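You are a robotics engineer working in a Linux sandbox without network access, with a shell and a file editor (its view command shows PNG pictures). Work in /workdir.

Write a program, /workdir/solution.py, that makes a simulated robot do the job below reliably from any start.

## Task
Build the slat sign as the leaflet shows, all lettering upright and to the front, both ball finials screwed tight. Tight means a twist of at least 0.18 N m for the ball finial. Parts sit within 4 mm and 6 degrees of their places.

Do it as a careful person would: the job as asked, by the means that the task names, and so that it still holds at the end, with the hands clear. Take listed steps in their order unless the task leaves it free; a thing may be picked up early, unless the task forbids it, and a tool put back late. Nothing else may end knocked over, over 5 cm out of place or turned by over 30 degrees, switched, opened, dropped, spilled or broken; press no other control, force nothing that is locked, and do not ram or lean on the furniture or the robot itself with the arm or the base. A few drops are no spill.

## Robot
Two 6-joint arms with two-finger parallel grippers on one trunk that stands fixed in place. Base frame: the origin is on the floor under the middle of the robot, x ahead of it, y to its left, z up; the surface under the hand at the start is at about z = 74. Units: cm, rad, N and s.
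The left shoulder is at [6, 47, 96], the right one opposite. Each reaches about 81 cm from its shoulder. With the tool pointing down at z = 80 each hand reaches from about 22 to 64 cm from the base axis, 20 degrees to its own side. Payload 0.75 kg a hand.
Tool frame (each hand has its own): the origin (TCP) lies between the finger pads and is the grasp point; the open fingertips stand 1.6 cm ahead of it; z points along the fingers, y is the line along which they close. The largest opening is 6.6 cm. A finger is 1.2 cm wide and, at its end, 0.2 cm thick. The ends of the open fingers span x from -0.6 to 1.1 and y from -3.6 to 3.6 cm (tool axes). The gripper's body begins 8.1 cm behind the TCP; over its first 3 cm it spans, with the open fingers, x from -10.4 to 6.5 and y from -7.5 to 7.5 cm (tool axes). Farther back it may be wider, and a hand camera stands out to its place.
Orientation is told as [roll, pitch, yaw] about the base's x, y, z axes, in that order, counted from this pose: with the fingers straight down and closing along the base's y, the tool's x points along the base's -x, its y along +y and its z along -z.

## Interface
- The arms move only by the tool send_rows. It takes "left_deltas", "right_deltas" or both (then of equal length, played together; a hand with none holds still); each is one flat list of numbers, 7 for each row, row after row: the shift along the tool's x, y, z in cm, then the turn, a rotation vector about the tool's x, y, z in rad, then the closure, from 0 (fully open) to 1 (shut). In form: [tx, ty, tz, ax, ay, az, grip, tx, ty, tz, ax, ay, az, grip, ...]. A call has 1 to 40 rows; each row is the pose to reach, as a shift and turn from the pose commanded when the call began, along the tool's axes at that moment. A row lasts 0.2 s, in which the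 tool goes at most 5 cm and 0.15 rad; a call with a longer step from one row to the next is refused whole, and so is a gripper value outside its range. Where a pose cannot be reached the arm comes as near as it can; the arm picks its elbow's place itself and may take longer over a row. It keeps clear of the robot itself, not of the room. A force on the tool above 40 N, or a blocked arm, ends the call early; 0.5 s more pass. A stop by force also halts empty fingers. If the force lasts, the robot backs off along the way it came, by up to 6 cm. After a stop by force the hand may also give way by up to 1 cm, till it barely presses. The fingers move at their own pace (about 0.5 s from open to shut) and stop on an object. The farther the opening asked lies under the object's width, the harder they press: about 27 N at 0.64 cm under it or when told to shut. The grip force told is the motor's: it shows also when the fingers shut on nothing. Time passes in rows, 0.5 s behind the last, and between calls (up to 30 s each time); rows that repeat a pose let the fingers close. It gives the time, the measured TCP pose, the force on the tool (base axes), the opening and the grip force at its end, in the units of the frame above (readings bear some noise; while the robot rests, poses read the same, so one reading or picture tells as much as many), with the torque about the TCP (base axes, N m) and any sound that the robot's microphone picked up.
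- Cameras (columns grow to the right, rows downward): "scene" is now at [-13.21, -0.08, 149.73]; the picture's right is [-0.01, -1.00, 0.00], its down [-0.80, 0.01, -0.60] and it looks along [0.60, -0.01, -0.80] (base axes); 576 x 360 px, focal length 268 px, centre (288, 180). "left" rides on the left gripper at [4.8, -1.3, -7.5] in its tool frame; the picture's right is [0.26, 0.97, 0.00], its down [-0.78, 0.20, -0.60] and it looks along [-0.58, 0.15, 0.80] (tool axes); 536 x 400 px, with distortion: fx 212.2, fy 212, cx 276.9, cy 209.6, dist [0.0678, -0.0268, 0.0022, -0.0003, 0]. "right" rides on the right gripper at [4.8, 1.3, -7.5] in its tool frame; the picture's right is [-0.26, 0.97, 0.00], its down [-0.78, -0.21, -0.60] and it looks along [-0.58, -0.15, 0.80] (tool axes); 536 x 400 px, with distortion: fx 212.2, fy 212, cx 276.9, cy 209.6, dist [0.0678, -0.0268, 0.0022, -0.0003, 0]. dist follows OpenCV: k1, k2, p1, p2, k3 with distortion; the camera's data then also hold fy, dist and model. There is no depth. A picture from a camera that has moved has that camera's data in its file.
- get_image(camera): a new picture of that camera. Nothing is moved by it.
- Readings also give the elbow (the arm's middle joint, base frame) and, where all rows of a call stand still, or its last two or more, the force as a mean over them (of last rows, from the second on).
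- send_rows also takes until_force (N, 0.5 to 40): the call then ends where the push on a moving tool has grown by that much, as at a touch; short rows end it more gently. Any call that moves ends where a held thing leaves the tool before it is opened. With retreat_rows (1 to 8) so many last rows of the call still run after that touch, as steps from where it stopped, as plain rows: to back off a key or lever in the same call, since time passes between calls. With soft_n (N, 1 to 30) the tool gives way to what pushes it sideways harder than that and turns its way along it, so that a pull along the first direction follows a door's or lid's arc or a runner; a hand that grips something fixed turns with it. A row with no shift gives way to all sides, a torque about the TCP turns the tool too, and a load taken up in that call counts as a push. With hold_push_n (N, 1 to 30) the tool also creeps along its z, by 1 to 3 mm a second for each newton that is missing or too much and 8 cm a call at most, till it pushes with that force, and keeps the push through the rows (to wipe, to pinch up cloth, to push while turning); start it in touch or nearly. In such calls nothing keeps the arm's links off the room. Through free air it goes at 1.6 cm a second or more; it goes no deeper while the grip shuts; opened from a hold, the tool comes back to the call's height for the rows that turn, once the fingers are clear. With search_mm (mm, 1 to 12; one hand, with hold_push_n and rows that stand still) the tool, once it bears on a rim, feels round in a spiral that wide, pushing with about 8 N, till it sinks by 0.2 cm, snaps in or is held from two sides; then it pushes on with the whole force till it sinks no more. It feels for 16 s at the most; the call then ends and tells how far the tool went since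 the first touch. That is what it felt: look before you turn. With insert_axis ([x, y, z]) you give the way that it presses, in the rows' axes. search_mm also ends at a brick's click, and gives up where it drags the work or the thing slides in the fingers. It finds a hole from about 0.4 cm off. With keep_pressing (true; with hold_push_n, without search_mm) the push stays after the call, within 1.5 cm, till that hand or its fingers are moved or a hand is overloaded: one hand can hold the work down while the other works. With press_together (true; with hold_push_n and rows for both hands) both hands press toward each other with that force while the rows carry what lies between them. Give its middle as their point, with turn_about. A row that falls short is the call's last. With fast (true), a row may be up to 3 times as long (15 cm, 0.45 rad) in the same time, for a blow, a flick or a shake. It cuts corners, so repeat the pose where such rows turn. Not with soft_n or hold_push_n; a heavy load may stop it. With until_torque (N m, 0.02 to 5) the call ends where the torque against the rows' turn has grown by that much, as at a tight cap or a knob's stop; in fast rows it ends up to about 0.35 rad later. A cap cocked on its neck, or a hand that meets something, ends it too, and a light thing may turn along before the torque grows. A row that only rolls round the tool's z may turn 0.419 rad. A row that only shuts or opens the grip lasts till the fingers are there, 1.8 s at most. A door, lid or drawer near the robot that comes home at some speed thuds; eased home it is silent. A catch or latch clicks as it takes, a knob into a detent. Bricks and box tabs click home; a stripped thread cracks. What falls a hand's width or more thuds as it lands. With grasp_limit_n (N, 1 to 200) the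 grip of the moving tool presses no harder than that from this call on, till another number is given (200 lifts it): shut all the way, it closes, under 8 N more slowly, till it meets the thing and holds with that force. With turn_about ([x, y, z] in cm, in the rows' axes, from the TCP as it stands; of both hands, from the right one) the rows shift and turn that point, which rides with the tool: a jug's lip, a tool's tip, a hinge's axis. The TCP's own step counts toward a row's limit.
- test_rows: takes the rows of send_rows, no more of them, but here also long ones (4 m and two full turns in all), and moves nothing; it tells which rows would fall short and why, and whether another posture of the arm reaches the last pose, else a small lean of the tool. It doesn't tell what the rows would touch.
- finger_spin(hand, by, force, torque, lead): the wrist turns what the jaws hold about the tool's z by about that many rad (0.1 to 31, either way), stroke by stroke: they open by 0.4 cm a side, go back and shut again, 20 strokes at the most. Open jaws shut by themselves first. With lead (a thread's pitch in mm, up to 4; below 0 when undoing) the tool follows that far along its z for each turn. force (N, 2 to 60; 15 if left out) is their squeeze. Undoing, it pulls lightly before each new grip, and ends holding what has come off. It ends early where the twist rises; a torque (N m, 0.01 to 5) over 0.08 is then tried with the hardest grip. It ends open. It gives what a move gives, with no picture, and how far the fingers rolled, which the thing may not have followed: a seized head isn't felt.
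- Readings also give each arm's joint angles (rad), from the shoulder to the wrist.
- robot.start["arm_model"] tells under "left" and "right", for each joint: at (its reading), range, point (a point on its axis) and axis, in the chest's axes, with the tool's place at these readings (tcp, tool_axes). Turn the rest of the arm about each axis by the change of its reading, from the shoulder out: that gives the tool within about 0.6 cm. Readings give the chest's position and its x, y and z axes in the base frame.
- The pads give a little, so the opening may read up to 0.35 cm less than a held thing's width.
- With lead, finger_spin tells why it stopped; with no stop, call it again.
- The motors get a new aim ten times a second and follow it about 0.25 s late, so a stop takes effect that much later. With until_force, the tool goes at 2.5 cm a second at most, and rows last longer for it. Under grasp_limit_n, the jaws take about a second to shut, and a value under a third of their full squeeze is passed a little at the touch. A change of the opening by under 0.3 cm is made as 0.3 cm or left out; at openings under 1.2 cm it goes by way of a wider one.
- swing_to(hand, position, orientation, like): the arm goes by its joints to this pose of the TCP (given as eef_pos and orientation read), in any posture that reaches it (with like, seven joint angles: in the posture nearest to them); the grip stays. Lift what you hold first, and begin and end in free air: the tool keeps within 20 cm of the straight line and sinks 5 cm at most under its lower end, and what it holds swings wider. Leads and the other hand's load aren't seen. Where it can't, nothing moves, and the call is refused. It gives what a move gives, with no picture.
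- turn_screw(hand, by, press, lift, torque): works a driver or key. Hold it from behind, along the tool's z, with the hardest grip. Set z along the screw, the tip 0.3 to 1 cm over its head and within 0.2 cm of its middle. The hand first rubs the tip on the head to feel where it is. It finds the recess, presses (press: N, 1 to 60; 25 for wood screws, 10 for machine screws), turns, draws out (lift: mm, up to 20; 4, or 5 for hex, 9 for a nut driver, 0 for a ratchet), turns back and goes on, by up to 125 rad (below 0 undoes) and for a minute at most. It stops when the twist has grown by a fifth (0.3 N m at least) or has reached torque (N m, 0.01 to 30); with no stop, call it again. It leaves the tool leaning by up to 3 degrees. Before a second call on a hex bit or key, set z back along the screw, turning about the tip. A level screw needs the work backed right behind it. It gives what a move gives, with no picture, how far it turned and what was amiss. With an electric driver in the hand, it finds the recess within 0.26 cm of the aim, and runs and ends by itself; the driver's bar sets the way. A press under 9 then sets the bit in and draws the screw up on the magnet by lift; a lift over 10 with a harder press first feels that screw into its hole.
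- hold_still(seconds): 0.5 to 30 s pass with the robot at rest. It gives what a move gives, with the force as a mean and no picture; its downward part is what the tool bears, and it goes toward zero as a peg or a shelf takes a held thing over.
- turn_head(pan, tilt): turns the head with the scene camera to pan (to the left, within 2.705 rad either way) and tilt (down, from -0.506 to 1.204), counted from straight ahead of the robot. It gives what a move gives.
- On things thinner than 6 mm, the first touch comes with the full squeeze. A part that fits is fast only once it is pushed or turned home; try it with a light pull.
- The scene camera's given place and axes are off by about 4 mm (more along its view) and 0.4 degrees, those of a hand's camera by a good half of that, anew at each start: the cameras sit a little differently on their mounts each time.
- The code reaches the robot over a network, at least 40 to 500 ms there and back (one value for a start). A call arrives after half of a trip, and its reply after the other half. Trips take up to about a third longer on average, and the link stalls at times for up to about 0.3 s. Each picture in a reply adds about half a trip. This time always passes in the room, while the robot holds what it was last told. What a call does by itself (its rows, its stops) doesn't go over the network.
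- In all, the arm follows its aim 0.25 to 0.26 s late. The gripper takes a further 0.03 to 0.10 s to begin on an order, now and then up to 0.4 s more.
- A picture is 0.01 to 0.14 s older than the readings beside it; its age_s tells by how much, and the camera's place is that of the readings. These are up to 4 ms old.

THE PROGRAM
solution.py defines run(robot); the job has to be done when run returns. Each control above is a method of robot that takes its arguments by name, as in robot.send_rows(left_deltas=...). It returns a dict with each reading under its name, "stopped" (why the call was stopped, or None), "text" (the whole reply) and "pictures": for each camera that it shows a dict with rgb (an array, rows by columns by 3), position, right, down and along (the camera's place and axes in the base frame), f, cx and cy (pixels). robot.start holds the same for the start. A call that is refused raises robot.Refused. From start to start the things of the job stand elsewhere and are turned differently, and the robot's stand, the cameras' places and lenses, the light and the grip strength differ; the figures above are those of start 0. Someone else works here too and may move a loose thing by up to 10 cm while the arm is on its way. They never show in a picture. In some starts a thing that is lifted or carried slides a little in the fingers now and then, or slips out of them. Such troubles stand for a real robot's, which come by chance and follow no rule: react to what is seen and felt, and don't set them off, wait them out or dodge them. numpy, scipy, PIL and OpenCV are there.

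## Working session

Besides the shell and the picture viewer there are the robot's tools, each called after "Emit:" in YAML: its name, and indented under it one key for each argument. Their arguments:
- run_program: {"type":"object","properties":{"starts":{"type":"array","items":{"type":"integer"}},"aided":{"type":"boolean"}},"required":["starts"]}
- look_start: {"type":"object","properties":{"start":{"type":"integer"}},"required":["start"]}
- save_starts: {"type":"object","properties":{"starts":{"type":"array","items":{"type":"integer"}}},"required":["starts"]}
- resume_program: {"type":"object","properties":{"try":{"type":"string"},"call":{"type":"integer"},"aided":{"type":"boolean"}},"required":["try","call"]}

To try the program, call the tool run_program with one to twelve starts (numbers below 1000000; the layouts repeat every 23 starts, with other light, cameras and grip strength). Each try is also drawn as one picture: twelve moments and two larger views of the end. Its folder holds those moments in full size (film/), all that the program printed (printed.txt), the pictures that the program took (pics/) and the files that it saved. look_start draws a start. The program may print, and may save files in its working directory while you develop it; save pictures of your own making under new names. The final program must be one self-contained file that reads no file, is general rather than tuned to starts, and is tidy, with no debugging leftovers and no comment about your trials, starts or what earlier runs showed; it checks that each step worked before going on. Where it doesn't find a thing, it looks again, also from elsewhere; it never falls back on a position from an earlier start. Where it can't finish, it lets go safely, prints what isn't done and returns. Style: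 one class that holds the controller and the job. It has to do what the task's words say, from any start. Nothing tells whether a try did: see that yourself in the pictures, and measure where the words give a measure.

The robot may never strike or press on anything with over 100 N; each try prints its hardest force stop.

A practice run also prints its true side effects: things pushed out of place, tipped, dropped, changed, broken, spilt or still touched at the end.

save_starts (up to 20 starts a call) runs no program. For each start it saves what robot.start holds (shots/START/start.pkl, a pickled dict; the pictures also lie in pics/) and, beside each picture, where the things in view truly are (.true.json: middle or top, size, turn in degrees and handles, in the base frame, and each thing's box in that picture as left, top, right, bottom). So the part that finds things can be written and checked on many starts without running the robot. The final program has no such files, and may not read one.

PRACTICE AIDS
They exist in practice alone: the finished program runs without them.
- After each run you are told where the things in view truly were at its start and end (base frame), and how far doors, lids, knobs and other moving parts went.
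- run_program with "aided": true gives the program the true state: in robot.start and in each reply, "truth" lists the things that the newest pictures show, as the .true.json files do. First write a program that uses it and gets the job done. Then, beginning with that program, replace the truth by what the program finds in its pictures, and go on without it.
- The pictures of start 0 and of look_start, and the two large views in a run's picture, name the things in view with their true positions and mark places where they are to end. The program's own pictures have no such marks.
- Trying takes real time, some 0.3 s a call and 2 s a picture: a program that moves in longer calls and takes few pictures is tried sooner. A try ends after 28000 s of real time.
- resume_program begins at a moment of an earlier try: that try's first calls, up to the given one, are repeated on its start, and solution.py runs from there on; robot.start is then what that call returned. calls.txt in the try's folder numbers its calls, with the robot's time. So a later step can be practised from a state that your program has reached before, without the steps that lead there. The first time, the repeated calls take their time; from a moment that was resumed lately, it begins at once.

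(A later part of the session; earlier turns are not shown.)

```bash
cd /workdir && cat src/30_vision.py src/40_frames.py
```

```text
# ---------------------------------------------------------------------------------------------
# Pictures.

def view_of(picture, camera):
    """A picture with its camera. In `light`, blur does not shift the edges."""
    rgb = np.asarray(picture["rgb"], np.float32)
    return SimpleNamespace(
        camera=camera, rgb=rgb, image=cv2.GaussianBlur(rgb, (0, 0), 0.6), oriented=None, tints=None,
        light=cv2.GaussianBlur((rgb / 100) ** 1.65, (0, 0), 0.6),
        size=np.array(rgb.shape[1::-1]), dist=np.array(picture.get("dist", np.zeros(5)), float),
        focal=np.array([picture["f"], picture.get("fy", picture["f"])]),
        centre=np.array([picture["cx"], picture["cy"]]) - 0.5)


def camera_pose(picture):
    axes = np.array([picture["right"], picture["down"], picture["along"]]).T
    return pose(picture["position"], Rotation.from_matrix(axes).as_matrix())


def project(view, points, camera=None):
    """The pixels of points in the base frame, and which of them lie in the picture."""
    local = apply(inv(view.camera.world if camera is None else camera), points)
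    x, y = np.moveaxis(local[..., :2] / np.maximum(local[..., 2:], 1e-3), -1, 0)
    k1, k2, p1, p2, k3 = view.dist
    ahead = (local[..., 2] > 1) & (x * x + y * y < 2.8)
    r = np.minimum(x * x + y * y, 2.8)
    gain = 1 + r * (k1 + r * (k2 + r * k3))
    bent = np.stack([x * gain + 2 * p1 * x * y + p2 * (r + 2 * x * x),
                     y * gain + 2 * p2 * x * y + p1 * (r + 2 * y * y)], -1)
    pixels = np.clip(bent * view.focal + view.centre, -3000, 3000)
    return pixels, ahead & (pixels > 3).all(-1) & (pixels < view.size - 4).all(-1)


def sample(image, pixels):
    table = np.asarray(pixels, np.float32).reshape(len(pixels), -1, 2)
    values = cv2.remap(image, table, None, cv2.INTER_LINEAR, borderMode=cv2.BORDER_REPLICATE)
    return values.reshape(pixels.shape[:-1] + image.shape[2:])


def hidden(eye, points, nodes):
    """Which points lie behind a solid of these nodes."""
    out = np.zeros(len(points), bool)
    for node in nodes:
        back = inv(node.world)
        start, form = apply(back, eye), node.shape
        rays = apply(back, points) - start
        share = np.clip(rays @ (form.middle - start) / (rays * rays).sum(1), 0, 1)
        near = ~out & (length(start + share[:, None] * rays - form.middle) < form.radius)
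        if near.any():
            rate = rays[near] @ form.planes[:, :3].T
            gap = form.planes[:, :3] @ start + form.planes[:, 3] + 0.01
            cross = -gap / np.where(np.abs(rate) < 1e-9, 1e-9, rate)
            firsts = np.cumsum([0] + form.counts[:-1])
            enter = np.maximum.reduceat(np.where(rate <= -1e-9, cross, 0), firsts, 1)
            leave = np.minimum.reduceat(np.where(rate > -1e-9, cross, 9), firsts, 1)
            reach = 1 - 0.03 / length(rays[near])[:, None]
            out[near] = ((enter > 0) & (enter < np.minimum(leave, reach))).any(1)
    return out


def marks_of(view, nodes, blockers):
    """The edge points of these nodes that should show in a view."""
    edges = np.concatenate([node.shape.edges for node in nodes])
    owner = np.repeat(np.arange(len(nodes)), [len(node.shape.edges) for node in nodes])
    worlds = np.array([node.world for node in nodes])[owner]
    turned = np.einsum("nab,nkb->nka", worlds[:, :3, :3], edges[:, :5])
    points, eye = turned[:, 0] + worlds[:, :3, 3], view.camera.world[:3, 3]
    facing = np.einsum("na,nfa->nf", unit(eye - points), turned[:, 2:4])
    smooth = edges[:, 5, 1] > 0
    pixels, shown = project(view, points)
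    shown &= np.where(smooth, facing.prod(1) < 0, facing.max(1) > 0.03)
    shown[shown] = ~hidden(eye, points[shown], blockers)
    along, darker = (project(view, points + 0.01 * turned[:, k])[0] - pixels for k in (1, 4))
    normals = unit(along) @ np.array([[0.0, 1], [-1, 0]])
    weights = np.minimum(1, length(along) * 100 * edges[:, 5, 0] / 3)
    weights *= np.where(smooth, 1, np.clip(np.abs(facing).min(1) / 0.2, 0.15, 1))
    totals = np.bincount(owner, weights * shown, len(nodes))
    variances = 0.6 ** 2 + (0.025 * view.focal[0] / length(points - eye)) ** 2
    variances *= (1 + totals / 60)[owner]
    fronts = edges[np.arange(len(edges)), 2 + np.abs(facing).argmax(1)]
    local = edges[:, 0] - edges[:, 5, 2:] * fronts
    return SimpleNamespace(
        nodes=nodes, owner=owner[shown], local=local[shown], normals=normals[shown],
        weights=weights[shown], totals=totals, trust=(weights / variances)[shown],
        dark=np.sign((darker * normals).sum(1).round(6))[shown])


def trace(view, marks):
    """The marks' pixels, and how these follow a small motion given in the base frame."""
    worlds = np.array([node.world for node in marks.nodes])[marks.owner]
    points = np.einsum("nab,nb->na", worlds[:, :3, :3], marks.local) + worlds[:, :3, 3]
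    pixels = project(view, points + 0.01 * np.array([0 * X, X, Y, Z])[:, None])[0]
    slope = np.moveaxis(pixels[1:] - pixels[0], 0, -1) * 100
    return pixels[0], np.concatenate([slope, np.cross(points[:, None], slope)], -1)


def edges_near(view, pixels, marks, radius):
    """How far along each mark's normal the likeliest edge lies, and its strength from 0 to 1."""
    steps = np.arange(-radius - 1, radius + 1.01, 0.5)
    line = pixels[:, None] + steps[:, None] * marks.normals[:, None]
    aside = marks.normals[:, None, ::-1] * (1, -1)
    profile = sum(sample(view.light, line + k * aside) for k in (-1, 0, 1)) / 3
    slope = profile[:, 2:] - profile[:, :-2]
    size = length(slope) * (slope.sum(2) * marks.dark[:, None] <= 0)
    mid, before, after = size[:, 1:-1], size[:, :-2], size[:, 2:]
    contrast = 60 * mid / (profile[:, 2:-2].mean(2) + 0.02) ** 0.7
    merit = np.where((mid >= before) & (mid > after), contrast / (contrast + 12), 0)
    best = (merit * np.exp(-0.7 * (steps[2:-2] / radius) ** 2)).argmax(1)
    pick = np.arange(len(best)), best
    bend = np.minimum(before[pick] + after[pick] - 2 * mid[pick], -1e-6)
    offsets = steps[2:-2][best] + 0.25 * np.clip((before[pick] - after[pick]) / bend, -1, 1)
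    return offsets, np.clip((contrast[pick] - 2.5) / 7, 0, 1) * (merit[pick] > 0)


def oriented(view, blur):
    """Edge strength across each of 12 directions, spread by this many pixels."""
    if view.oriented is None:
        gx, gy = (cv2.Sobel(view.image, cv2.CV_32F, *d, scale=1 / 8) for d in ((1, 0), (0, 1)))
        gain = 1 / (view.image.mean(2) / 100 + 0.1)
        xx, xy, yy = ((a * b).sum(2) * gain for a, b in ((gx, gx), (gx, gy), (gy, gy)))
        across = [np.maximum(c * c * xx + 2 * c * s * xy + s * s * yy, 0)
                  for c, s in ring(1, 24, start=0)[:12].astype(np.float32)]
        view.oriented = [a / (a + 60) * (a / (xx + yy + 1e-3)) ** 6 for a in across]
    width = 2 * int(5 * blur) + 1
    return [np.pad(cv2.GaussianBlur(m, (0, 0), blur) - 0.5 * cv2.blur(m, (width, width)), 1)
            for m in view.oriented]


def best_mixes(view, pixels, normals, modes, keep=4):
    """The likeliest mixes of the ways in which marks may be displaced, each of variance 1.

    The search begins on a coarse grid and narrows round its best points.
    """
    sizes = np.sqrt((modes ** 2).sum(1).mean(0)) + 1e-6
    bins = np.rint(np.arctan2(normals[:, 1], normals[:, 0]) * 12 / np.pi).astype(int) % 12
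    step = 1.5
    while np.prod(2 * np.rint(3.3 * sizes / step) + 1) > 150000:
        step *= 1.5
    shifts = step * np.stack(grid(*(np.arange(-n, n + 1) for n in np.rint(3.3 * sizes / step))), 1)
    while True:
        shifts = shifts[length(shifts / sizes) < 4]
        mixes, maps = np.float32(shifts / sizes), oriented(view, 0.55 * step)
        scores = np.zeros(len(mixes))
        for pixel, mode, k in zip(np.float32(pixels + 1.5), np.float32(modes), bins):
            u, v = (mode @ mixes.T + pixel[:, None]).astype(int)
            scores += maps[k][v.clip(0, view.size[1] + 1), u.clip(0, view.size[0] + 1)]
        scores = scores / len(pixels) - 0.003 / step * length(mixes) ** 2
        peaks, least = [], scores.max() - 0.4 * abs(scores.max())
        while len(peaks) < (keep if step < 2 else 25) and scores.max() >= least:
            peaks.append(shifts[scores.argmax()])
            scores[length(shifts - peaks[-1]) < 2.1 * step] = -np.inf
        if step < 2:
            return np.array(peaks) / sizes
        step /= 1.5
        around = np.stack(grid(*([-1, 0, 1] if size > step / 5 else [0] for size in sizes)), 1)
        shifts = (np.array(peaks)[:, None] + step * around).reshape(-1, len(sizes))


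def likeness(tints, colour):
    """How well tints match a colour, from 0 to 1."""
    margins = np.minimum(tints - TINTS[colour][0], TINTS[colour][1] - tints) / (0.3, 0.08, 0.08)
    return np.clip(margins + 0.5, 0, 1).prod(-1)


def spots(colour, weight, xs, ys, zs):
    """Places on a thing that have a colour (its own if None), or with a weight below 0 have not."""
    points = np.stack(grid(xs, ys, zs), 1)
    return [(point, colour, weight / len(points)) for point in points]


def probes_of(part, stance):
    """The coloured spots by which a part shows in a stance; if fallen, they follow its shape."""
    if stance[2, 2] > 0.99:
        return [(apply(stance, point), colour, weight) for point, colour, weight in part.probes]
    steps = 0.6 * np.arange(-24, 25)
    points = np.stack(grid(steps, steps, apply(stance, part.shape.middle)[2]), 1)
    depths = gaps(points, [SimpleNamespace(shape=part.shape, world=stance)])
    return [(point, part.probes[0][1], weight / chosen.sum())
            for chosen, weight in ((depths < -0.1, 1), (np.abs(depths - 1.3) < 0.3, -0.8))
            for point in points[chosen]]


def likely_places(view, probes, middle, reach, yaws, blockers):
    """The (match, x, y, yaw) at which the coloured spots of a thing on the table match a view best.

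    A spot may be allowed several colours; each of them then counts up to its even share. What lies
    behind the blockers does not count, unless they are so low that the thing could rest on them.
    """
    cell = 0.4
    pad = int(max(length(point[:2]) for point, _, _ in probes) / cell) + 2
    xs, ys = (m + cell * np.arange(-n - pad, n + pad + 1)
              for m, n in zip(middle, (np.array(reach) / cell).astype(int)))
    rows, columns = len(xs) - 2 * pad, len(ys) - 2 * pad
    levels, eye = {}, view.camera.world[:3, 3]
    for height in {point[2] for point, _, _ in probes}:
        points = np.stack(grid(xs, ys, TABLE + height), 1)
        pixels, shown = project(view, points)
        points += (eye - points) * max(5 - height, 0) / (eye[2] - TABLE - height)
        shown[shown] = ~hidden(eye, points[shown], blockers)
        tints = sample(view.tints, pixels.reshape(len(xs), len(ys), 2))
        levels[height] = np.where(shown.reshape(len(xs), -1, 1), tints, 9)
    total, most = np.zeros((len(yaws), rows, columns), np.float32), 0
    for colour in sorted({colour for _, colours, _ in probes for colour in colours}):
        own = [probe for probe in probes if colour in probe[1]]
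        heights = {point[2] for point, _, _ in own}
        maps = {height: np.float32(likeness(levels[height], colour)) for height in heights}
        share = sum(max(weight, 0) / len(colours) for _, colours, weight in own)
        for sums, axes in zip(total, rot(np.outer(yaws, Z))):
            score = np.zeros_like(sums)
            for point, _, weight in own:
                i, j = np.rint(axes @ point / cell)[:2].astype(int) + pad
                score += weight * maps[point[2]][i:i + rows, j:j + columns]
            sums += np.minimum(score, share)
        most += share
    best, out = total.max(0) / most, []
    for _ in range(8):
        i, j = np.unravel_index(best.argmax(), best.shape)
        out.append((best[i, j], xs[i + pad], ys[j + pad], yaws[total[:, i, j].argmax()]))
        best[max(i - 4, 0):i + 5, max(j - 4, 0):j + 5] = -1
    return out


def gaps(points, nodes):
    """About how far each point is from the nearest solid of these nodes; below 0 inside."""
    flat = points.reshape(-1, 3).astype(np.float32)
    out = np.full(len(flat), FAR, np.float32)
    for node in nodes:
        form, back = node.shape, inv(node.world).astype(np.float32)
        near = length(flat - apply(node.world, form.middle).astype(np.float32)) < form.radius + FAR
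        if near.any():
            planes = form.planes.astype(np.float32) @ back
            heights = planes[:, :3] @ flat[near].T + planes[:, 3:]
            solids = np.split(heights, np.cumsum(form.counts[:-1]))
            out[near] = np.minimum(out[near], np.min([s.max(0) for s in solids], 0))
    return out.reshape(points.shape[:-1])


def lineage(node):
    return [node] + lineage(node.parent) if node else []


def among(node, nodes):
    return any(node is other for other in nodes)


def index(node, nodes):
    return [node is other for other in nodes].index(True)


# ---------------------------------------------------------------------------------------------

class SignBuilder:
    """The controller and the job."""

    def __init__(self, robot):
        self.robot = robot
        self.nodes, self.cov = [], np.zeros((0, 0))
        self.random = np.random.default_rng(0)
        self.head = self.add("head")
        self.scene = self.add("scene", sigma=[0.4, 0.4, 0.6] + [0.007] * 3, parent=self.head,
                              table=[])
        self.arms = self.left, self.right = self.add_arm("left", 1), self.add_arm("right", -1)
        self.left.other, self.right.other = self.right, self.left
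        self.add_room()
        self.add_kit()
        self.add_holds()
        self.built, self.part, self.stops = [], self.foot, 0
        self.read(robot.start)

    # ----------------------------------------------------------------------------- the frames

    def add(self, name, rest=np.eye(4), sigma=0, parent=None, form=None, **extra):
        """A new frame. It lies within about `sigma` of `rest`, as seen from its parent."""
        node = SimpleNamespace(**{
            "name": name, "shape": form, "known": True, "probes": [], "colour": None, "arm": None,
            "stances": np.eye(4)[None], "holds": [], "home": None, **extra})
        node.slot = np.arange(6) + len(self.cov)
        self.cov = np.pad(self.cov, (0, 6))
        self.nodes.append(node)
        self.put(node, rest, sigma, parent)
        return node

    def add_arm(self, name, side):
        arm = SimpleNamespace(
            name=name, side=side, q=np.zeros(6), offsets=np.zeros(6), aim=None, closure=0.0,
            width=OPEN, hold=None, held=None, lens=None, drag=np.c_[np.zeros(6), STICKING],
            drag_cov=np.tile(np.diag([3e-3, 2e-3]) ** 2, (6, 1, 1)))
        shoulder = self.robot.start["arm_model"][name]["point"][1] + 96 * Z
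        arm.base = self.add("base", pose(shoulder), [0.45] * 3 + [0.002] * 3)
        arm.joints = self.add("joints", sigma=np.array([1.5, 1.5, 2, 4, 3, 3]) * DEG,
                              parent=arm.base, arm=arm)
        arm.hand = self.add("hand", sigma=WOBBLE, parent=arm.joints, form=hand_shape(side))
        arm.mount = self.add("mount", sigma=[0.28] * 3 + [0.005] * 3, parent=arm.hand)
        arm.camera = self.add(name, parent=arm.mount, table=[])
        arm.grasp = self.add("grasp", parent=arm.hand)
        arm.fingers = [self.add("finger", parent=arm.hand, form=finger_shape(s)) for s in (1, -1)]
        arm.links = [self.add("upper arm", form=shape([box((-3, -4, -4), (7, 4, 33))])),
                     self.add("forearm", form=shape([slab(3, 3.2, -3, 33)]))]
        arm.body = [arm.hand, *arm.fingers, *arm.links]
        return arm

    def add_room(self):
        top = box((10, -150, 60), (150, 150, TABLE))
        self.table = self.add("table", form=shape([top], balls=[]))
        drums = [box((-12, y - 8, 80), (14, y + 8, 100)) for y in (-47, 47)]
        self.add("platform", form=shape([box((-40, -60, 60), (18.3, 60, 83.6)), *drums], balls=[]))
        self.surroundings = self.add("other kits", form=surroundings_shape(34))

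    def add_kit(self):
        def loose(name, form, probes=(), colour=None):
            return self.add(name, turn(Z, -np.pi / 2), form=form, probes=list(probes),
                            colour=colour, known=False)

        def stocked(name, form, probes, holder, places, colour=None):
            return [self.add(name, place, [0.06, 0.04, 0.03, 0.015, 0.004, 0.005], holder, form,
                             probes=probes, colour=colour) for place in places]

        span = np.linspace(-1, 1, 9)
        self.foot = loose("foot", foot_shape(), (
            spots("brown", 1, 10.5 * span, [-3, 0, 3], 3.6)
            + spots("dark", 0.4, [-POST_X, POST_X], 0, 3.6)
            + spots("brown", -0.5, 9 * span, [-6, 6], 3.6)
            + spots("brown", -0.3, [-13, 13], [-2, 2], 3.6)))
        self.label_seen = False
        self.rail = loose("cross rail", rail_shape(), (
            spots("wood", 1, [-10, -7.4, -6.3, -3, -1.8, 1.8, 3, 6.3, 7.4, 10], [-0.6, 0.6], 1.4)
            + spots("dark", 0.6, [-POST_X, -STAR_PITCH, 0, STAR_PITCH, POST_X], 0, 1.4)
            + spots("dark", -0.6, [-6.8, -2.4, 2.4, 6.8], 0, 1.4)
            + spots("wood", -0.8, 9 * span, [-3.2, 3.2], 1.4)
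            + spots("wood", -0.2, [-12.2, 12.2], 0, 1.4)))
        self.post_rack = loose("post rack", block_shape(7, 3, 3.2))
        self.posts = stocked(
            "post", post_shape(), spots("post", 1, [-0.7, 0.7], 0, [0, 2, 9, 16, 18.3])
            + spots("post", -0.5, [-2.8, 2.8], 0, [2, 16]) + spots("post", -0.5, 0, 0, [-4, 21.5]),
            self.post_rack, [upright(-4, 0, 3.2, 0), upright(4, 0, 3.2, np.pi)])
        self.slat_rack = loose("slat rack", rack_shape(6.4, 1.3))
        self.slats = stocked(
            "slat", strip_shape(SLAT_HEIGHT, 0.04), spots(None, 1, 7.8 * span, 0, 2.9)
            + spots(None, -0.4, [-9.6, 9.6], 0, 2.9),
            self.slat_rack, shift(0, 4.0 * np.arange(-2, 3), 0.5), SLATS)
        self.spacer_rack = loose("spacer rack", rack_shape(5, 1.6))
        self.spacers = stocked(
            "spacer", strip_shape(SPACER_HEIGHT, 0.05), spots("dark", 1, 7.8 * span, 0, 0.6)
            + spots("dark", -0.8, 7.8 * span[::2], [-1.9, 1.9], 0.6)
            + spots("dark", -0.2, [-9.4, 9.4], 0, 0.6),
            self.spacer_rack, shift(0, 3.9 * np.arange(-2, 3), 1.2), ("black",))
        self.finials = [loose("finial", finial_shape(), (
            spots("white", 1, [-0.6, 0, 0.6], [-0.6, 0, 0.6], 2.4)
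            + spots("white", -0.8, [-2.5, 2.5], [-1, 1], 2.4)
            + spots("white", -0.8, [-1, 1], [-2.5, 2.5], 2.4)
            + spots("red", -1, [-2, 2], [-2, 2], 2.4)), ("white",)) for _ in range(2)]
        self.star_rack = loose("star rack", block_shape(8.5, 2, 1.8))
        self.stars = stocked(
            "star", star_shape(), spots(None, 1, [-0.6, 0, 0.6], -0.4, [1.5, 2.3])
            + spots(None, -0.3, [-3.3, 3.3], -0.4, 1.5),
            self.star_rack, shift(7.0 * np.arange(-1, 2), 0, 1.8), STARS)
        self.leaflet = loose("leaflet", leaflet_shape(), (
            spots("white", 1, 21 * span, 0.6, 1) + spots("white", -1, 20 * span, -1.2, 0)
            + spots("white", -0.5, [-23, 23], 0.6, 1)))
        self.racks = [self.post_rack, self.slat_rack, self.spacer_rack, self.star_rack]
        self.parts = [self.foot, self.rail, *self.posts, *self.slats, *self.spacers,
                      *self.finials, *self.stars]

    def add_holds(self):
        """Gives each part the ways in which it can rest and be taken, also when it has fallen."""
        def either(*sizes):
            return np.unique(np.outer([-1, 1], sizes))

        def flat(level, roll):
            return shift(z=level) @ turn(X, roll * DEG) @ shift(z=-0.4)

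        leans, offsets = either(0, 5, 10, 15, 20, 27, 30), either(0, 1.5, 3, 3.8, 4.5)
        tilts, rolls = either(*range(0, 16, 3)), turn(X, np.array([0, -90, 90, -45, 45]) * DEG)
        rail = [holds_of(2.4, 4.6, 3, either(0, 1.75, 3.5), 0.45, 2, leans, either(0, 8)),
                holds_of(2.4, 3.4, 3, offsets, 0.75, 2, leans, either(8, 13, 18), risk=20)]
        spacer = [holds_of(0.8, 2.6, 2.5, offsets, 0.15, 2, leans, tilts[1::2])]
        slat = [holds_of(0.8, 2.6, 4.5, offsets, 1.7, 2, leans, tilts)]
        slat += [holds_of(2.9, 3.6, 4, xs, 0.25, 2, either(0, 15, 30, 40, 50), risk=risk,
                          base=flat(1.45, roll), lengthwise=True)
                 for roll in (-90, 90) for xs, risk in ((0, 0), (offsets, 40))]
        finial = [holds_of(2.8, 4.8, 4, 0, 2.15, 16, range(0, 61, 10), pads=(0.1, 0, 0.2),
                           lengthwise=True, roll=0.12),
                  holds_of(2.8, 4.2, 4, 0, 2.05, 12, range(-180, 180, 10), pads=(0.15, 0, 0.9),
                           lengthwise=True, risk=20, roll=0.12)]
        star = [holds_of(0.8, 3, 2.5, 0, 1.3, 2, leans, either(*range(0, 19, 3))),
                holds_of(2.55, 3.6, 3, 0, [0.3, 0.45], 2, either(10, 20, 30, 40),
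                         base=flat(0.8, 90) @ turn(Z, np.pi / 2), lengthwise=True, risk=40)]
        lying = turn(Y, np.pi / 2) @ turn(Z, np.arange(4) * np.pi / 2)
        for parts, turns, holds in (
                ([self.rail], rolls[:1], rail), (self.spacers, rolls[:1], spacer),
                (self.slats, rolls, slat), (self.stars, rolls[:2], star),
                (self.finials, turn(X, np.array([0, 90, 180, 73, 132]) * DEG), finial),
                (self.posts, lying, [post_holds()])):
            for part in parts:
                part.stances, part.holds = stances(part.shape, turns), holds

    def put(self, node, rest, sigma, parent=None):
        """Gives a frame a new place, and forgets all else about it."""
        node.rest, node.parent = rest, parent
        node.world = (parent.world if parent else np.eye(4)) @ rest
        self.loosen(node, sigma, 0)

    def loosen(self, node, sigma, keep=1.0):
        """Adds doubt about a frame's place, and keeps only a share of the former error."""
        self.cov[node.slot] *= keep
        self.cov[:, node.slot] *= keep
        self.cov[node.slot, node.slot] += np.square(sigma)

    def unsettle(self, node, sigma):
        """Adds doubt that is given along and about the base's axes."""
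        spread = np.kron(np.eye(2), node.world[:3, :3].T) * sigma
        self.cov[np.ix_(node.slot, node.slot)] += spread @ spread.T

    def hang(self, node, parent, world=None):
        """Hangs a frame on another one, where it is."""
        world = node.world if world is None else world
        change = np.eye(len(self.cov))
        change[node.slot] = np.linalg.solve(screws(world), self.motion(node) - self.motion(parent))
        self.cov = change @ self.cov @ change.T
        node.parent, node.rest = parent, inv(parent.world) @ world if parent else world
        self.refresh()

    def motion(self, node):
        """How a frame moves, in the base frame, with each of the errors."""
        out = np.zeros((6, len(self.cov)))
        for link in lineage(node):
            out[:, link.slot] = link.screws if link.arm else screws(link.world)
        return out

    def refresh(self, errors=None, commit=False):
        """Works out where all frames lie, with these errors made good."""
        errors = np.zeros(len(self.cov)) if errors is None else errors
        for node, step in zip(self.nodes, untwist(errors.reshape(-1, 6))):
            if node.arm:
                arm, offsets = node.arm, node.arm.offsets + errors[node.slot]
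                frames = arm.base.world @ chain(arm.side, arm.q + offsets)
                node.world, node.screws = frames[6], joint_screws(arm.side, frames).T
                arm.links[0].rest, arm.links[1].rest = frames[1:3]
                arm.offsets = offsets if commit else arm.offsets
            else:
                local = node.rest @ step
                node.world = node.parent.world @ local if node.parent else local
                node.rest = local if commit else node.rest

    def things(self, but=()):
        """All solid frames whose place is known."""
        return [node for node in self.nodes if node.shape and not among(node, but)
                and all(link.known for link in lineage(node))]

    def obstacles(self, *but):
        """All that stands on the table."""
        return self.things(but=[self.table, *self.left.body, *self.right.body, *but])

    def children(self, node):
        return [other for other in self.nodes if other.parent is node]
```

```bash
cd /workdir && cat src/45_look.py src/50_move.py
```

```text
    # -------------------------------------------------------------------------------- looking

    def read(self, reply):
        """Takes over the readings of a reply."""
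        self.reply = reply
        for arm in self.arms:
            axes = Rotation.from_euler("xyz", reply[arm.name + "_orientation"]).as_matrix() @ DOWN
            tool = pose(reply[arm.name + "_eef_pos"], axes)
            if arm.lens is None:
                picture = reply["pictures"][arm.name]
                arm.lens = arm.mount.rest = inv(tool) @ camera_pose(picture)
                arm.view, arm.shoulder = view_of(picture, arm.camera), arm.base.rest
            arm.width = reply[arm.name + "_grip_width"]
            arm.fingers[0].rest, arm.fingers[1].rest = shift(y=np.array([0.5, -0.5]) * arm.width)
            before, arm.q = arm.q, joints_for(arm.side, inv(arm.shoulder) @ tool)
            keep = np.exp(-length(arm.q - before) / 0.7)
            arm.hand.rest = untwist(keep * twist(arm.hand.rest))
            self.loosen(arm.hand, WOBBLE * np.sqrt(1 - keep ** 2), keep)
        self.refresh()

    def picture(self, arm=None):
        """A new view from a hand's camera, or else from the head's, once the arms are at rest."""
        name = arm.name if arm else "scene"
        self.read(self.robot.hold_still(seconds=0.5))
        picture = self.robot.get_image(camera=name)["pictures"][name]
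        if arm:
            self.put(arm.camera, np.eye(4), [0.01] * 3 + [0.0006] * 3, arm.mount)
        else:
            self.head.rest = camera_pose(picture)
        self.refresh()
        return view_of(picture, arm.camera if arm else self.scene)

    def blockers(self, *but):
        return self.things(but=[self.table, self.surroundings, *but])

    def tint(self, view):
        """Gives a view its colours, taken against the bare table's as its camera has seen it."""
        if view.tints is None:
            points = np.stack(grid(np.arange(20, 70, 1.5), np.arange(-50, 34, 1.5), TABLE), 1)
            pixels, shown = project(view, points)
            shown[shown] = ~hidden(view.camera.world[:3, 3], points[shown], self.obstacles()
                                   + self.left.body + self.right.body)
            view.camera.table.append(sample(view.image, pixels)[shown])
            logs = np.log((view.image + 8) / (np.median(np.concatenate(view.camera.table), 0) + 8))
            view.tints = np.float32(logs @ [[1 / 3, 1, 0], [1 / 3, -1, -1], [1 / 3, 0, 1]])

    def tints_at(self, view, frame, points):
        """The tints at those of these points of a frame that show; None if few do."""
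        self.tint(view)
        points = apply(frame.world, points)
        pixels, shown = project(view, points)
        shown &= ~hidden(view.camera.world[:3, 3], points, self.blockers(frame))
        return sample(view.tints, pixels[shown]) if shown.sum() >= max(2, len(points) / 4) else None

    def motions(self, view, nodes):
        """The errors that bear on a view of these nodes, and how each node moves with them."""
        motions = np.array([self.motion(node) for node in nodes]) - self.motion(view.camera)
        used = np.flatnonzero((np.abs(motions).max((0, 1)) > 1e-9) & (self.cov.diagonal() > 0))
        return used, motions[:, :, used]

    def guesses(self, view, nodes):
        """A few sets of errors that lay the nodes' edges near those in the picture."""
        marks = marks_of(view, nodes, self.blockers())
        if marks.weights.sum() < 3:
            return []
        used, motions = self.motions(view, nodes)
        pixels, rows = trace(view, marks)
        pick = np.searchsorted(np.cumsum(marks.weights), np.linspace(0.002, 0.998, 300)
                               * marks.weights.sum())
        variances, axes = np.linalg.eigh(self.cov[np.ix_(used, used)])
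        scales = np.sqrt(variances.clip(1e-14))
        moves = rows[pick] @ motions[marks.owner[pick]] @ (axes * scales)
        ways = np.linalg.eigh(np.tensordot(moves, moves, ((0, 1), (0, 1))))[1][:, :-7:-1]
        mixes = best_mixes(view, pixels[pick], marks.normals[pick], moves @ ways)
        return [self.cov[:, used] @ (axes / scales) @ ways @ mix for mix in mixes]

    def fit(self, view, nodes, errors, radii=(4, 3, 2.5, 2, 1.5)):
        """Refines errors till the nodes' edges lie on the picture's. Nothing is taken over yet."""
        self.refresh(errors)
        marks = marks_of(view, nodes, self.blockers())
        if not len(marks.owner):
            return None
        shown = marks.totals
        used, motions = self.motions(view, nodes)
        cov, motions = self.cov[np.ix_(used, used)], motions[marks.owner]
        for radius in radii:
            pixels, rows = trace(view, marks)
            rows = np.einsum("nk,nka,nam->nm", marks.normals, rows, motions, optimize=True)
            miss, strength = edges_near(view, pixels, marks, radius)
            goal = miss + rows @ errors[used]
            for _ in range(4):
                trust = marks.trust * strength / (1 + (miss / (0.45 * radius)) ** 2) ** 2
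                gain = rows.T @ (rows * trust[:, None])
                pull = np.linalg.solve(np.eye(len(used)) + gain @ cov, rows.T @ (goal * trust))
                miss = goal - rows @ (cov @ pull)
            errors = self.cov[:, used] @ pull
            self.refresh(errors)
        agreed = np.bincount(marks.owner, marks.weights * strength * np.exp(-(miss / 0.9) ** 2),
                             len(nodes))
        surprise = pull @ cov @ pull
        return SimpleNamespace(errors=errors, used=used, gain=gain, pull=pull, surprise=surprise,
                               shown=shown, shares=agreed / (shown + 2),
                               merit=(agreed.sum() - 0.15 * surprise) / (shown.sum() + 5))

    def best_fit(self, view, nodes):
        fits = [self.fit(view, nodes, errors) for errors in self.guesses(view, nodes)]
        self.refresh()
        return max(filter(None, fits), key=lambda fit: fit.merit, default=None)

    def in_hand(self, part):
        """Tells whether a held part, where it is taken to be, lies between the pads."""
        return gaps(apply(part.parent.parent.world, np.outer([0, 0.5, 1], TIP)), [part]).min() < 0.3

    def suspect(self, view, nodes, fit, frames, part=None):
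        """Tries whether these (frame, sigma) are far off, and loosens them if that fits better.

        A part in a hand is sought by itself, and if it fits poorly, also turned between the pads.
        """
        cov, self.cov = self.cov, np.zeros_like(self.cov)
        for frame, sigma in frames:
            self.loosen(frame, sigma)
        extra, starts, fits = self.cov, [0 * fit.errors], [fit]
        if part:
            pivots = [0, -0.25, 0.25, -0.5, 0.5] if fit.shares[index(part, nodes)] < 0.55 else [0]
            starts = fit.errors + np.outer(pivots, np.eye(len(cov))[part.parent.slot[4]])
        for start in starts:
            self.refresh(start)
            self.cov = extra if part else cov + extra
            guesses = self.guesses(view, [part] if part else nodes)
            self.cov = cov + extra
            for errors in guesses:
                other = self.fit(view, nodes, start + errors)
                if other and (not part or self.in_hand(part)):
                    fits.append(other)
        bold, self.cov = max(fits, key=lambda fit: fit.merit), cov
        clearly = np.maximum(fit.shares + np.maximum(4 / (fit.shown + 2), 0.07), 0.55)
        if bold.merit > fit.merit + 0.01 and (bold.shares > clearly).any():
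            print('   suspect', [f.name for f, _ in frames], fit.shown.astype(int), fit.shares, bold.shares, [(bold.errors - fit.errors)[f.slot] for f, _ in frames]) #D
            self.cov[bold.used, bold.used] += (1.5 * extra.diagonal()[bold.used] * bold.pull) ** 2
            fit = self.fit(view, nodes, bold.errors, (2, 1.5)) or fit
        self.refresh()
        return fit

    def wary_fit(self, view, nodes):
        """The best fit, also if a part slid in a hand, a thing was nudged or an arm strayed."""
        fit = self.best_fit(view, nodes)
        for arm in self.arms:
            if fit and among(arm.held, nodes) and fit.shares[index(arm.held, nodes)] < 0.85:
                fit = self.suspect(view, nodes, fit, [(arm.grasp, SLIDE + arm.hold.roll)], arm.held)
        if fit and (fit.shares[fit.shown > 20] < 0.75).any():
            roots = [node for node in self.parts + self.racks if node.parent is None
                     and any(among(node, lineage(other)) for other in nodes)]
            fit = self.suspect(view, nodes, fit, [(arm.hand, 3 * WOBBLE) for arm in self.arms]
                               + [(root, NUDGE) for root in roots])
        return fit

    def observe(self, view, nodes, search=True, least=0.42):
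        """Corrects all frames by what a view shows of these nodes; returns those it confirms."""
        nodes = [node for node in nodes if among(node, self.things())]
        if not nodes:
            return []
        fit = self.wary_fit(view, nodes) if search else self.fit(view, nodes, 0 * self.cov[0])
        self.shares = fit and (round(float(fit.surprise)), fit.shares, fit.shown.astype(int)) #D
        if fit and fit.surprise < 60:
            nodes = [n for n, shown, share in zip(nodes, fit.shown, fit.shares)
                     if shown > 3.5 and share > least]
            fit = nodes and self.fit(view, nodes, fit.errors, (2, 1.5))
            if fit:
                across = self.cov[:, fit.used]
                self.cov = self.cov - across @ np.linalg.solve(
                    np.eye(len(fit.used)) + fit.gain @ across[fit.used], fit.gain @ across.T)
                self.cov = (self.cov + self.cov.T) / 2
                self.refresh(fit.errors, commit=True)
                return nodes
        self.refresh()
        return []

    def attitudes(self, thing, fallen):
        """Yields the stances in which a thing is sought, each with a range of yaws."""
        for stance in thing.stances if fallen else thing.stances[:1]:
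            if among(thing, self.finials) and abs(stance[2, 2]) > 0.99:
                yield stance, np.zeros(1)
            elif among(thing, self.racks) and thing.known:
                sectors = np.arange(-52.5, 53, 3).reshape(-1, 4) * DEG + yaw_of(thing.world)
                yield from ((stance, yaws) for yaws in sectors)
            elif stance[2, 2] > 0.99 or among(thing, self.slats):
                yield stance, np.arange(-90, 90, 3) * DEG + yaw_of(thing.world)
            else:
                yield from ((stance, yaws) for yaws in np.arange(0, 360, 3).reshape(6, -1) * DEG)

    def is_remote(self, place):
        """Tells whether no hand could take a part at this place."""
        span = length((self.nearest(self.arms, place).base.world[:3, 3] - place)[:2])
        return span > REACH or gaps(place, [self.leaflet]) < 3

    def candidates(self, view, thing, reach, fallen):
        """Yields (match, pose, whether it lies on something) where a thing's colours show."""
        self.tint(view)
        members = [thing] + self.children(thing)
        middle = apply(thing.world, thing.shape.middle)[:2]
        area = (middle, (reach, reach)) if reach else ((52, -6), (32, 42))
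        others, blockers = self.obstacles(self.surroundings, *members), self.blockers(*members)
        twins = [other for other in others if other.name == thing.name]
        for stance, yaws in self.attitudes(thing, fallen):
            probes = [(apply(inv(thing.world) @ member.world, point).round(2),
                       (colour,) if colour else member.colour, weight)
                      for member in members for point, colour, weight
                      in probes_of(member, stance if member is thing else np.eye(4))]
            kept = 0
            for match, x, y, yaw in likely_places(view, probes, *area, yaws, blockers):
                place = upright(x, y, TABLE, yaw) @ stance
                points, radii = apply(place, thing.shape.balls[:, :3]), thing.shape.balls[:, 3]
                raised = (gaps(points, others) < radii / 2).any()
                taken = (gaps(points, twins) < 1).mean() > 0.7 if fallen else raised
                foreign = not reach and gaps(place[:3, 3], [self.surroundings]) < 0
                amiss = taken or foreign or (thing.holds and self.is_remote(place[:3, 3]))
                if match > (0.35 if fallen else 0.2) and kept < 3 and not amiss:
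                    kept += 1
                    yield match, shift(z=0.7 * raised) @ place, raised

    def find(self, view, thing, reach=None, fallen=False):
        """Searches a view for a thing on the table: all over, or this far round its last place."""
        outlined = [member for member in [thing] + self.children(thing) if len(member.shape.edges)]
        before, cov, options = vars(thing).copy(), self.cov, []
        for match, place, raised in list(self.candidates(view, thing, reach, fallen)):
            self.cov = np.zeros_like(cov)
            self.lay(thing, place, 0.9, raised)
            fit = self.best_fit(view, outlined)
            if fit and fit.shown.sum() > 8:
                self.refresh(fit.errors)
                options.append((match + fit.merit - 0.1 * raised, thing.world, raised))
                if fallen: print('   option', match, fit.merit, raised, twist(thing.world)) #D
        self.cov = cov.copy()
        if options:
            _, place, raised = max(options, key=lambda option: option[0])
            self.lay(thing, place, 4, raised)
            if self.observe(view, outlined, search=False):
                return True
        vars(thing).update(before)
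        self.cov = cov
        self.refresh()
        return False

    def lay(self, thing, place, sigma, raised=False):
        """Takes a thing to rest near this place: on the table, or on whatever lies there."""
        if not raised:
            stance = thing.stances[(thing.stances[:, 2, :3] @ place[2, :3]).argmax()]
            floor = place @ inv(stance)
            place = upright(*floor[:2, 3], TABLE, yaw_of(floor)) @ stance
        self.put(thing, place, [0, 0, 0, 0.001, 0.0005, 0])
        spin = 0 if among(thing, self.finials) and place[2, 2] > 0.99 else sigma / 12
        self.unsettle(thing, [sigma, sigma, 0.01 + 0.6 * raised, 0.1 * raised, 0.1 * raised, spin])
        thing.known = True
        self.refresh()

    def read_label(self, view):
        """Turns the foot's frame so that the label is at its front, if a long side shows well."""
        foot = self.foot
        sight = unit(apply(inv(foot.world), view.camera.world[:3, 3]) - 1.8 * Z)
        middle, ends = (
            self.tints_at(view, foot, np.stack(grid(xs, 4.3 * np.sign(sight[1]), [1.4, 2.2]), 1))
            for xs in (np.linspace(-6, 6, 13), [-10, -9, 9, 10]))
        if not self.label_seen and abs(sight[1]) > 0.3 and middle is not None and ends is not None:
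            brighter = np.median(middle[:, 0]) - np.median(ends[:, 0])
            self.label_seen = not 0.15 < brighter < 0.35
            if self.label_seen and (brighter > 0.25) == (sight[1] > 0):
                self.hang(foot, None, foot.world @ turn(Z, np.pi))

    def name_colours(self, view, parts, colours):
        """Tells coloured parts apart, and lists them in the order of these colours."""
        points = [point for point, _, weight in parts[0].probes if weight > 0]
        tints = [self.tints_at(view, part, points) for part in parts]
        if any(tint is None for tint in tints):
            return False
        matches = np.array([[likeness(tint, colour).mean() for tint in tints]
                            for colour in colours])
        rows, order = linear_sum_assignment(matches, maximize=True)
        if np.sort(matches[rows, order])[1] < 0.4:
            return False
        parts[:] = [parts[i] for i in order]
        for part, colour in zip(parts, colours):
            part.colour, part.name = (colour,), f"{colour} {part.name}"
        return True

    def look(self, arm, nodes):
        """Takes a picture with a hand's camera; returns those of these nodes that it confirms."""
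        return self.observe(self.picture(arm), nodes)

    # --------------------------------------------------------------------------------- moving

    def posture(self, arm, tools):
        """The joint readings at which the hand truly is at these poses."""
        return joints_for(arm.side, inv(arm.base.world) @ tools @ inv(arm.hand.rest)) - arm.offsets

    def clearance(self, arm, q, ignore=(), width=None):
        """How much room the arm and its load have in each of these postures."""
        frames = arm.base.world @ chain(arm.side, np.reshape(q, (-1, 6)) + arm.offsets)
        spare = np.array([0, 0, 0, 1])
        half = (arm.width if width is None else width) / 2
        balls = [finger.shape.balls + (0, side * half, 0, 0)
                 for finger, side in zip(arm.fingers, (1, -1))]
        balls.append(arm.hand.shape.balls + 0.3 * spare)
        if arm.held and not among(arm.held, ignore):
            load, place = arm.held.shape.balls, inv(arm.hand.world) @ arm.held.world
            balls.append(np.c_[apply(place, load[:, :3]), load[:, 3]])
        balls, forearm = np.concatenate(balls), arm.links[1].shape.balls + spare
        points = np.concatenate([apply(frames[:, 6], balls[:, :3]),
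                                 apply(frames[:, 2], forearm[:, :3])], 1)
        things = self.things(but=[*arm.body, *arm.other.body, arm.held, *ignore])
        limbs = [node for node in arm.other.body if not among(node, ignore)]
        room = np.minimum(gaps(points, things), gaps(points, limbs) - 1.5)
        return (room - np.r_[balls[:, 3], forearm[:, 3]]).min(1)

    def choose(self, arm, paths, costs, need=0.1, enough=1.0, count=1, stretch=0.0, **options):
        """The cheapest of these joint paths that are in reach and have room, as {index: cost}."""
        reach = leeway(paths).min(1) + stretch
        costs = costs + 600 * np.maximum(0.2 - reach, 0) ** 2
        order = np.flatnonzero((reach > 0) & (np.abs(np.diff(paths, axis=1)) < 0.6).all((1, 2)))
        order, totals = order[np.argsort(costs[order])], {}
        for batch in np.array_split(order, len(order) // 60 + 1):
            if not len(batch) or (np.array([*totals.values()]) <= costs[batch[0]]).sum() >= count:
                break
            room = self.clearance(arm, paths[batch], **options).reshape(len(batch), -1).min(1)
            totals.update({i: costs[i] + 10 * max(1 - r / enough, 0)
                           for i, r in zip(batch, room) if r > need})
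        return {i: totals[i] for i in sorted(totals, key=totals.get)[:count]}

    def route(self, arm, goal, margin):
        """Joint postures that lead to a goal through free air, or None."""
        ends = np.array([arm.q, goal])
        tools = (arm.base.world @ chain(arm.side, ends + arm.offsets))[:, 6]
        ups, backs = grid([0, 5, 12, 22], [0, 5, 12])
        lifts = self.posture(arm, shift(z=ups[1:]) @ tools[:, None] @ shift(z=-backs[1:]))
        strays = (ends[0] + self.random.random((120, 1)) * (ends[1] - ends[0])
                  + self.random.normal(size=(120, 6)) * (0.3, 0.3, 0.3, 0.4, 0.4, 0.5)
                  - (0, 0.25, 0.1, 0, 0, 0))
        stops = np.concatenate([lifts.reshape(-1, 6), strays])
        stops = stops[leeway(stops) > 0]
        stops = np.concatenate([ends, stops[self.clearance(arm, stops) > 1.5]])
        spans = length((stops[:, None] - stops) * LEVERS)
        tight = self.clearance(arm, ends)

        def free(a, b):
            way = np.linspace(stops[a], stops[b], int(spans[a, b] / 1.2) + 2)
            need = (tight + 0.12 * length((way[:, None] - ends) * LEVERS)).min(1).clip(max=margin)
            return all((self.clearance(arm, way[k]) > need[k] - 0.15).all()
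                       for k in (slice(len(way) // 2 % 5, None, 5), slice(None)))

        queue, done = [(0.0, 0.0, [0])], set()
        for _ in range(1500):
            while queue and queue[0][2][-1] in done:
                heapq.heappop(queue)
            if not queue:
                break
            _, cost, way = heapq.heappop(queue)
            if len(way) == 1 or free(*way[-2:]):
                if way[-1] == 1:
                    return stops[way]
                done.add(way[-1])
                for stop in set(range(len(stops))) - done:
                    total = cost + spans[way[-1], stop] + 3
                    heapq.heappush(queue, (total + 1.3 * spans[stop, 1], total, way + [stop]))
        return None

    def send_rows(self, arm, steps):
        """Sends shifts and turns of the tool; tells whether the arm went all the way."""
        rows = np.c_[steps, np.full(len(steps), arm.closure)]
        self.read(self.robot.send_rows(**{arm.name + "_deltas": rows.ravel().tolist()}))
        stopped, short = self.reply["stopped"], "out of reach" in self.reply["text"]
        arm.aim = chain(arm.side, arm.q)[6] if stopped else arm.aim @ untwist(steps[-1])
        if short:
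            self.anchor(arm, self.aims(arm, arm.q, 0))
        if arm.held and arm.width < arm.hold.width / 2:
            self.lose(arm)
        self.stops += bool(stopped)
        require(not stopped or self.stops < 2, "a hand keeps meeting something")
        return not (stopped or short)

    def send(self, arm, aims):
        """Commands these poses, seen from the shoulder; tells whether nothing stopped the arm."""
        require(leeway(joints_for(arm.side, aims)).min() > -0.07, "a move is out of reach")
        rows = [arm.aim]
        for aim in aims:
            step = length(twist(inv(rows[-1]) @ aim).reshape(2, 3)) / (4.5, 0.14)
            rows += list(between(rows[-1], aim, np.linspace(0, 1, int(step.max()) + 2)[1:]))
        for batch in np.array_split(rows[1:], len(rows) // 40 + 1):
            if not self.send_rows(arm, twist(inv(arm.aim) @ batch)):
                return False
        return True

    def lose(self, arm):
        """Breaks off when a part has slipped out. Over its rack or its place, it may drop in."""
        part, arm.held = arm.held, None
        parent, rest = part.home
        if parent and length((parent.world @ rest - part.world)[:2, 3]) < 2:
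            self.put(part, rest, [0.3, 0.1, 0.1, 0.1, 0.02, 0.02], parent)
        else:
            self.put(part, part.world, 0)
            part.known = False
        raise RuntimeError(f"the {part.name} slipped out")

    def aims(self, arm, q, heading=None, force=0 * Z, point=TIP):
        """The poses to command for these joint angles, with sag and friction made good.

        The joints are to move with this heading, and a point of the tool is to bear a force.
        """
        frames = arm.base.world @ chain(arm.side, q + arm.offsets)
        moment = np.cross(apply(frames[..., 6, :, :], [point])[..., 0, :], force)
        wrench = np.concatenate([force + 0 * moment, moment], -1)
        lead = GIVE * np.einsum("...ja,...a->...j", joint_screws(arm.side, frames), wrench) / 100
        heading = np.clip(lead / 0.003, -1, 1) if heading is None else heading
        lead += arm.drag[:, 0] + heading * arm.drag[:, 1] - sag(arm.side, q)
        return chain(arm.side, q + lead)[..., 6, :, :]

    def follow(self, arm, way, pace=2.6, force=0 * Z):
        """Moves through these postures, `pace` cm a row, with the fingertips bearing this force."""
        start = arm.q
        way = np.concatenate([[start], np.reshape(way, (-1, 6))])
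        marks = np.r_[0, np.cumsum(length(np.diff(way, axis=0) * LEVERS) + 1e-9)]
        shares = np.linspace(0, 1, int(1.25 * marks[-1] / pace) + 2)
        shares = np.interp(np.r_[shares, 1], [0, 0.12, 0.85, 1], [0, 0.06, 0.94, 1])
        path = np.stack([np.interp(shares * marks[-1], marks, joint) for joint in way.T], 1)
        steps = np.diff(path, axis=0)
        steps[-1] = steps[-2]
        heading = np.clip(steps * len(steps) / 0.003, -1, 1)
        done = self.send(arm, self.aims(arm, path[1:], heading, force))
        if done and not force.any():
            self.learn_drag(arm, start, heading[-1], arm.aim)
        return done

    def slide(self, arm, step, point=None, pace=0.5, free=True):
        """Shifts a point that rides with the hand; returns by how much it fell short.

        The aim is not turned, which keeps the wrist steady. A joint stays put till its aim leaves
        a band of friction, so the aims are sought at which such joints take the point there.
        """
        point = arm.hand.world[:3, 3] if point is None else point
        start, local = arm.q, apply(inv(arm.joints.world), point)
        count = int(length(step) / pace) + 1
        steps = np.outer(np.r_[1:count + 1, count] / count, step)
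        aims = pose(arm.aim[:3, 3] + steps, arm.aim[:3, :3])
        lag = sag(arm.side, joints_for(arm.side, aims)) - arm.drag[:, 0]
        for _ in range(50):
            rests = joints_for(arm.side, aims) + lag
            q = np.clip(start, rests - arm.drag[:, 1], rests + arm.drag[:, 1])
            tools = arm.base.world @ chain(arm.side, q + arm.offsets)[:, 6]
            aims[:, :3, 3] += 0.7 * np.clip(point + steps - apply(tools, [local])[:, 0], -0.3, 0.3)
        ending = [aims[-1], aims[-1], self.eased(arm, aims[-1], q[-1])]
        if self.send(arm, np.array([*aims, *ending]) if free else aims) and free:
            self.learn_drag(arm, start, np.sign(arm.q - start), aims[-1])
        return point + step - apply(arm.joints.world, local)

    def eased(self, arm, aim, q):
        """Shifts an aim so that joints at these angles lie deep in their bands and stay put."""
        *shifted, now = joints_for(arm.side, pose(0.1 * np.eye(4, 3)) @ aim)
        lags, weights = now + sag(arm.side, q) - arm.drag[:, 0] - q, arm.drag[:, 1] ** -0.5
        step = np.linalg.lstsq(((now - shifted) * weights).T, lags * weights, rcond=None)[0]
        return pose(0.1 * step) @ aim

    def learn_drag(self, arm, start, heading, aim):
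        """Updates each joint's steady lag and its band of friction after a move in free air."""
        change = min(1.0, length(arm.q - start) / 0.6)
        arm.drag_cov += np.diag([1.5e-3, 1e-3]) ** 2 * (change + 0.1)
        lags = joints_for(arm.side, aim) + sag(arm.side, arm.q) - arm.q
        for j, (steady, band) in enumerate(arm.drag):
            slid = abs(arm.q[j] - start[j]) > 0.003 and abs(heading[j]) > 0.9
            if slid or abs(lags[j] - steady) > band:
                row = np.array([1, np.sign(heading[j] if slid else lags[j] - steady)])
                gain = arm.drag_cov[j] @ row / (row @ arm.drag_cov[j] @ row + 2e-3 ** 2)
                arm.drag[j] += gain * np.clip(lags[j] - row @ arm.drag[j], -0.008, 0.008)
                arm.drag_cov[j] -= np.outer(gain, row @ arm.drag_cov[j])
        arm.drag[:, 1] = arm.drag[:, 1].clip(0.5 * STICKING, 2 * STICKING)

    def press(self, arm, force, point=None):
        """Draws the aim ahead till a point on the hand bears this force; returns how it moved."""
        point = apply(arm.hand.world, TIP) if point is None else point
        local = apply(inv(arm.joints.world), point)
        aim = self.aims(arm, arm.q, None, force, local)
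        self.send(arm, between(arm.aim, aim, [0.3, 0.6, 0.85, 1, 1]))
        return apply(arm.joints.world, local) - point

    def steer(self, arm, tool, pace=1.0):
        """Moves the hand straight to a pose."""
        way = self.posture(arm, between(arm.hand.world, tool, np.linspace(0, 1, 9)[1:]))
        return self.follow(arm, way, pace)

    def settle(self, arm, node, goal, points, within=0.05, tilt=0.03, tries=8):
        """Brings the hand, or the part in it, to a pose in free air; mostly these points count."""
        for left in range(tries, 0, -1):
            places = apply(node.world, points)
            misses = apply(goal, points) - places
            step, sideways = misses.mean(0), length(misses[:, :2]).max()
            turned = (length(twist(inv(node.world) @ goal)[3:]) > tilt * (1 + 0.3 * (tries - left))
                      or length((misses - step)[:, :2]).max() > 0.9 * within)
            if not turned and sideways < within and abs(step[2]) < 3 * within:
                return
            if turned and left > 2:
                self.steer(arm, goal @ inv(node.world) @ arm.hand.world)
            else:
                self.slide(arm, step, places.mean(0))

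    def roll(self, arm, angle):
        """Turns the wrist alone, about the tool's z; tells whether nothing stopped it."""
        angles = np.linspace(0, angle, int(abs(angle) / 0.4) + 2)[1:]
        return self.send_rows(arm, np.outer(angles, np.eye(6)[5]))

    def travel(self, arm, goal, margin=2.0):
        """Goes to a posture by a free way; tells whether it got there."""
        way = self.route(arm, goal, margin) if leeway(goal) > -0.04 else None
        return way is not None and self.follow(arm, way[1:], 1.3 * margin)

    def park(self, arm):
        """Draws an arm back to its own side, out of the head's view of the work."""
        goal = self.posture(arm, pose((24, 52 * arm.side, 107), DOWN))
        return length(goal - arm.q) < 0.15 or any(self.travel(arm, goal, m) for m in (2, 1, 0.4))

    def anchor(self, arm, aim):
        """Sends an arm to an aim by its joints, which also makes its commanded pose known."""
        arm.aim, tool = aim, arm.shoulder @ aim
        self.read(self.robot.swing_to(
            hand=arm.name, position=tool[:3, 3].tolist(),
            orientation=Rotation.from_matrix(tool[:3, :3] @ DOWN).as_euler("xyz").tolist(),
            like=np.insert(joints_for(arm.side, aim), 2, 0).tolist()))

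    def grip(self, arm, width):
        """Sets the fingers' opening; 0 shuts them with full force."""
        arm.closure = 1 - width / OPEN
        self.send_rows(arm, np.zeros((2, 6)))
```

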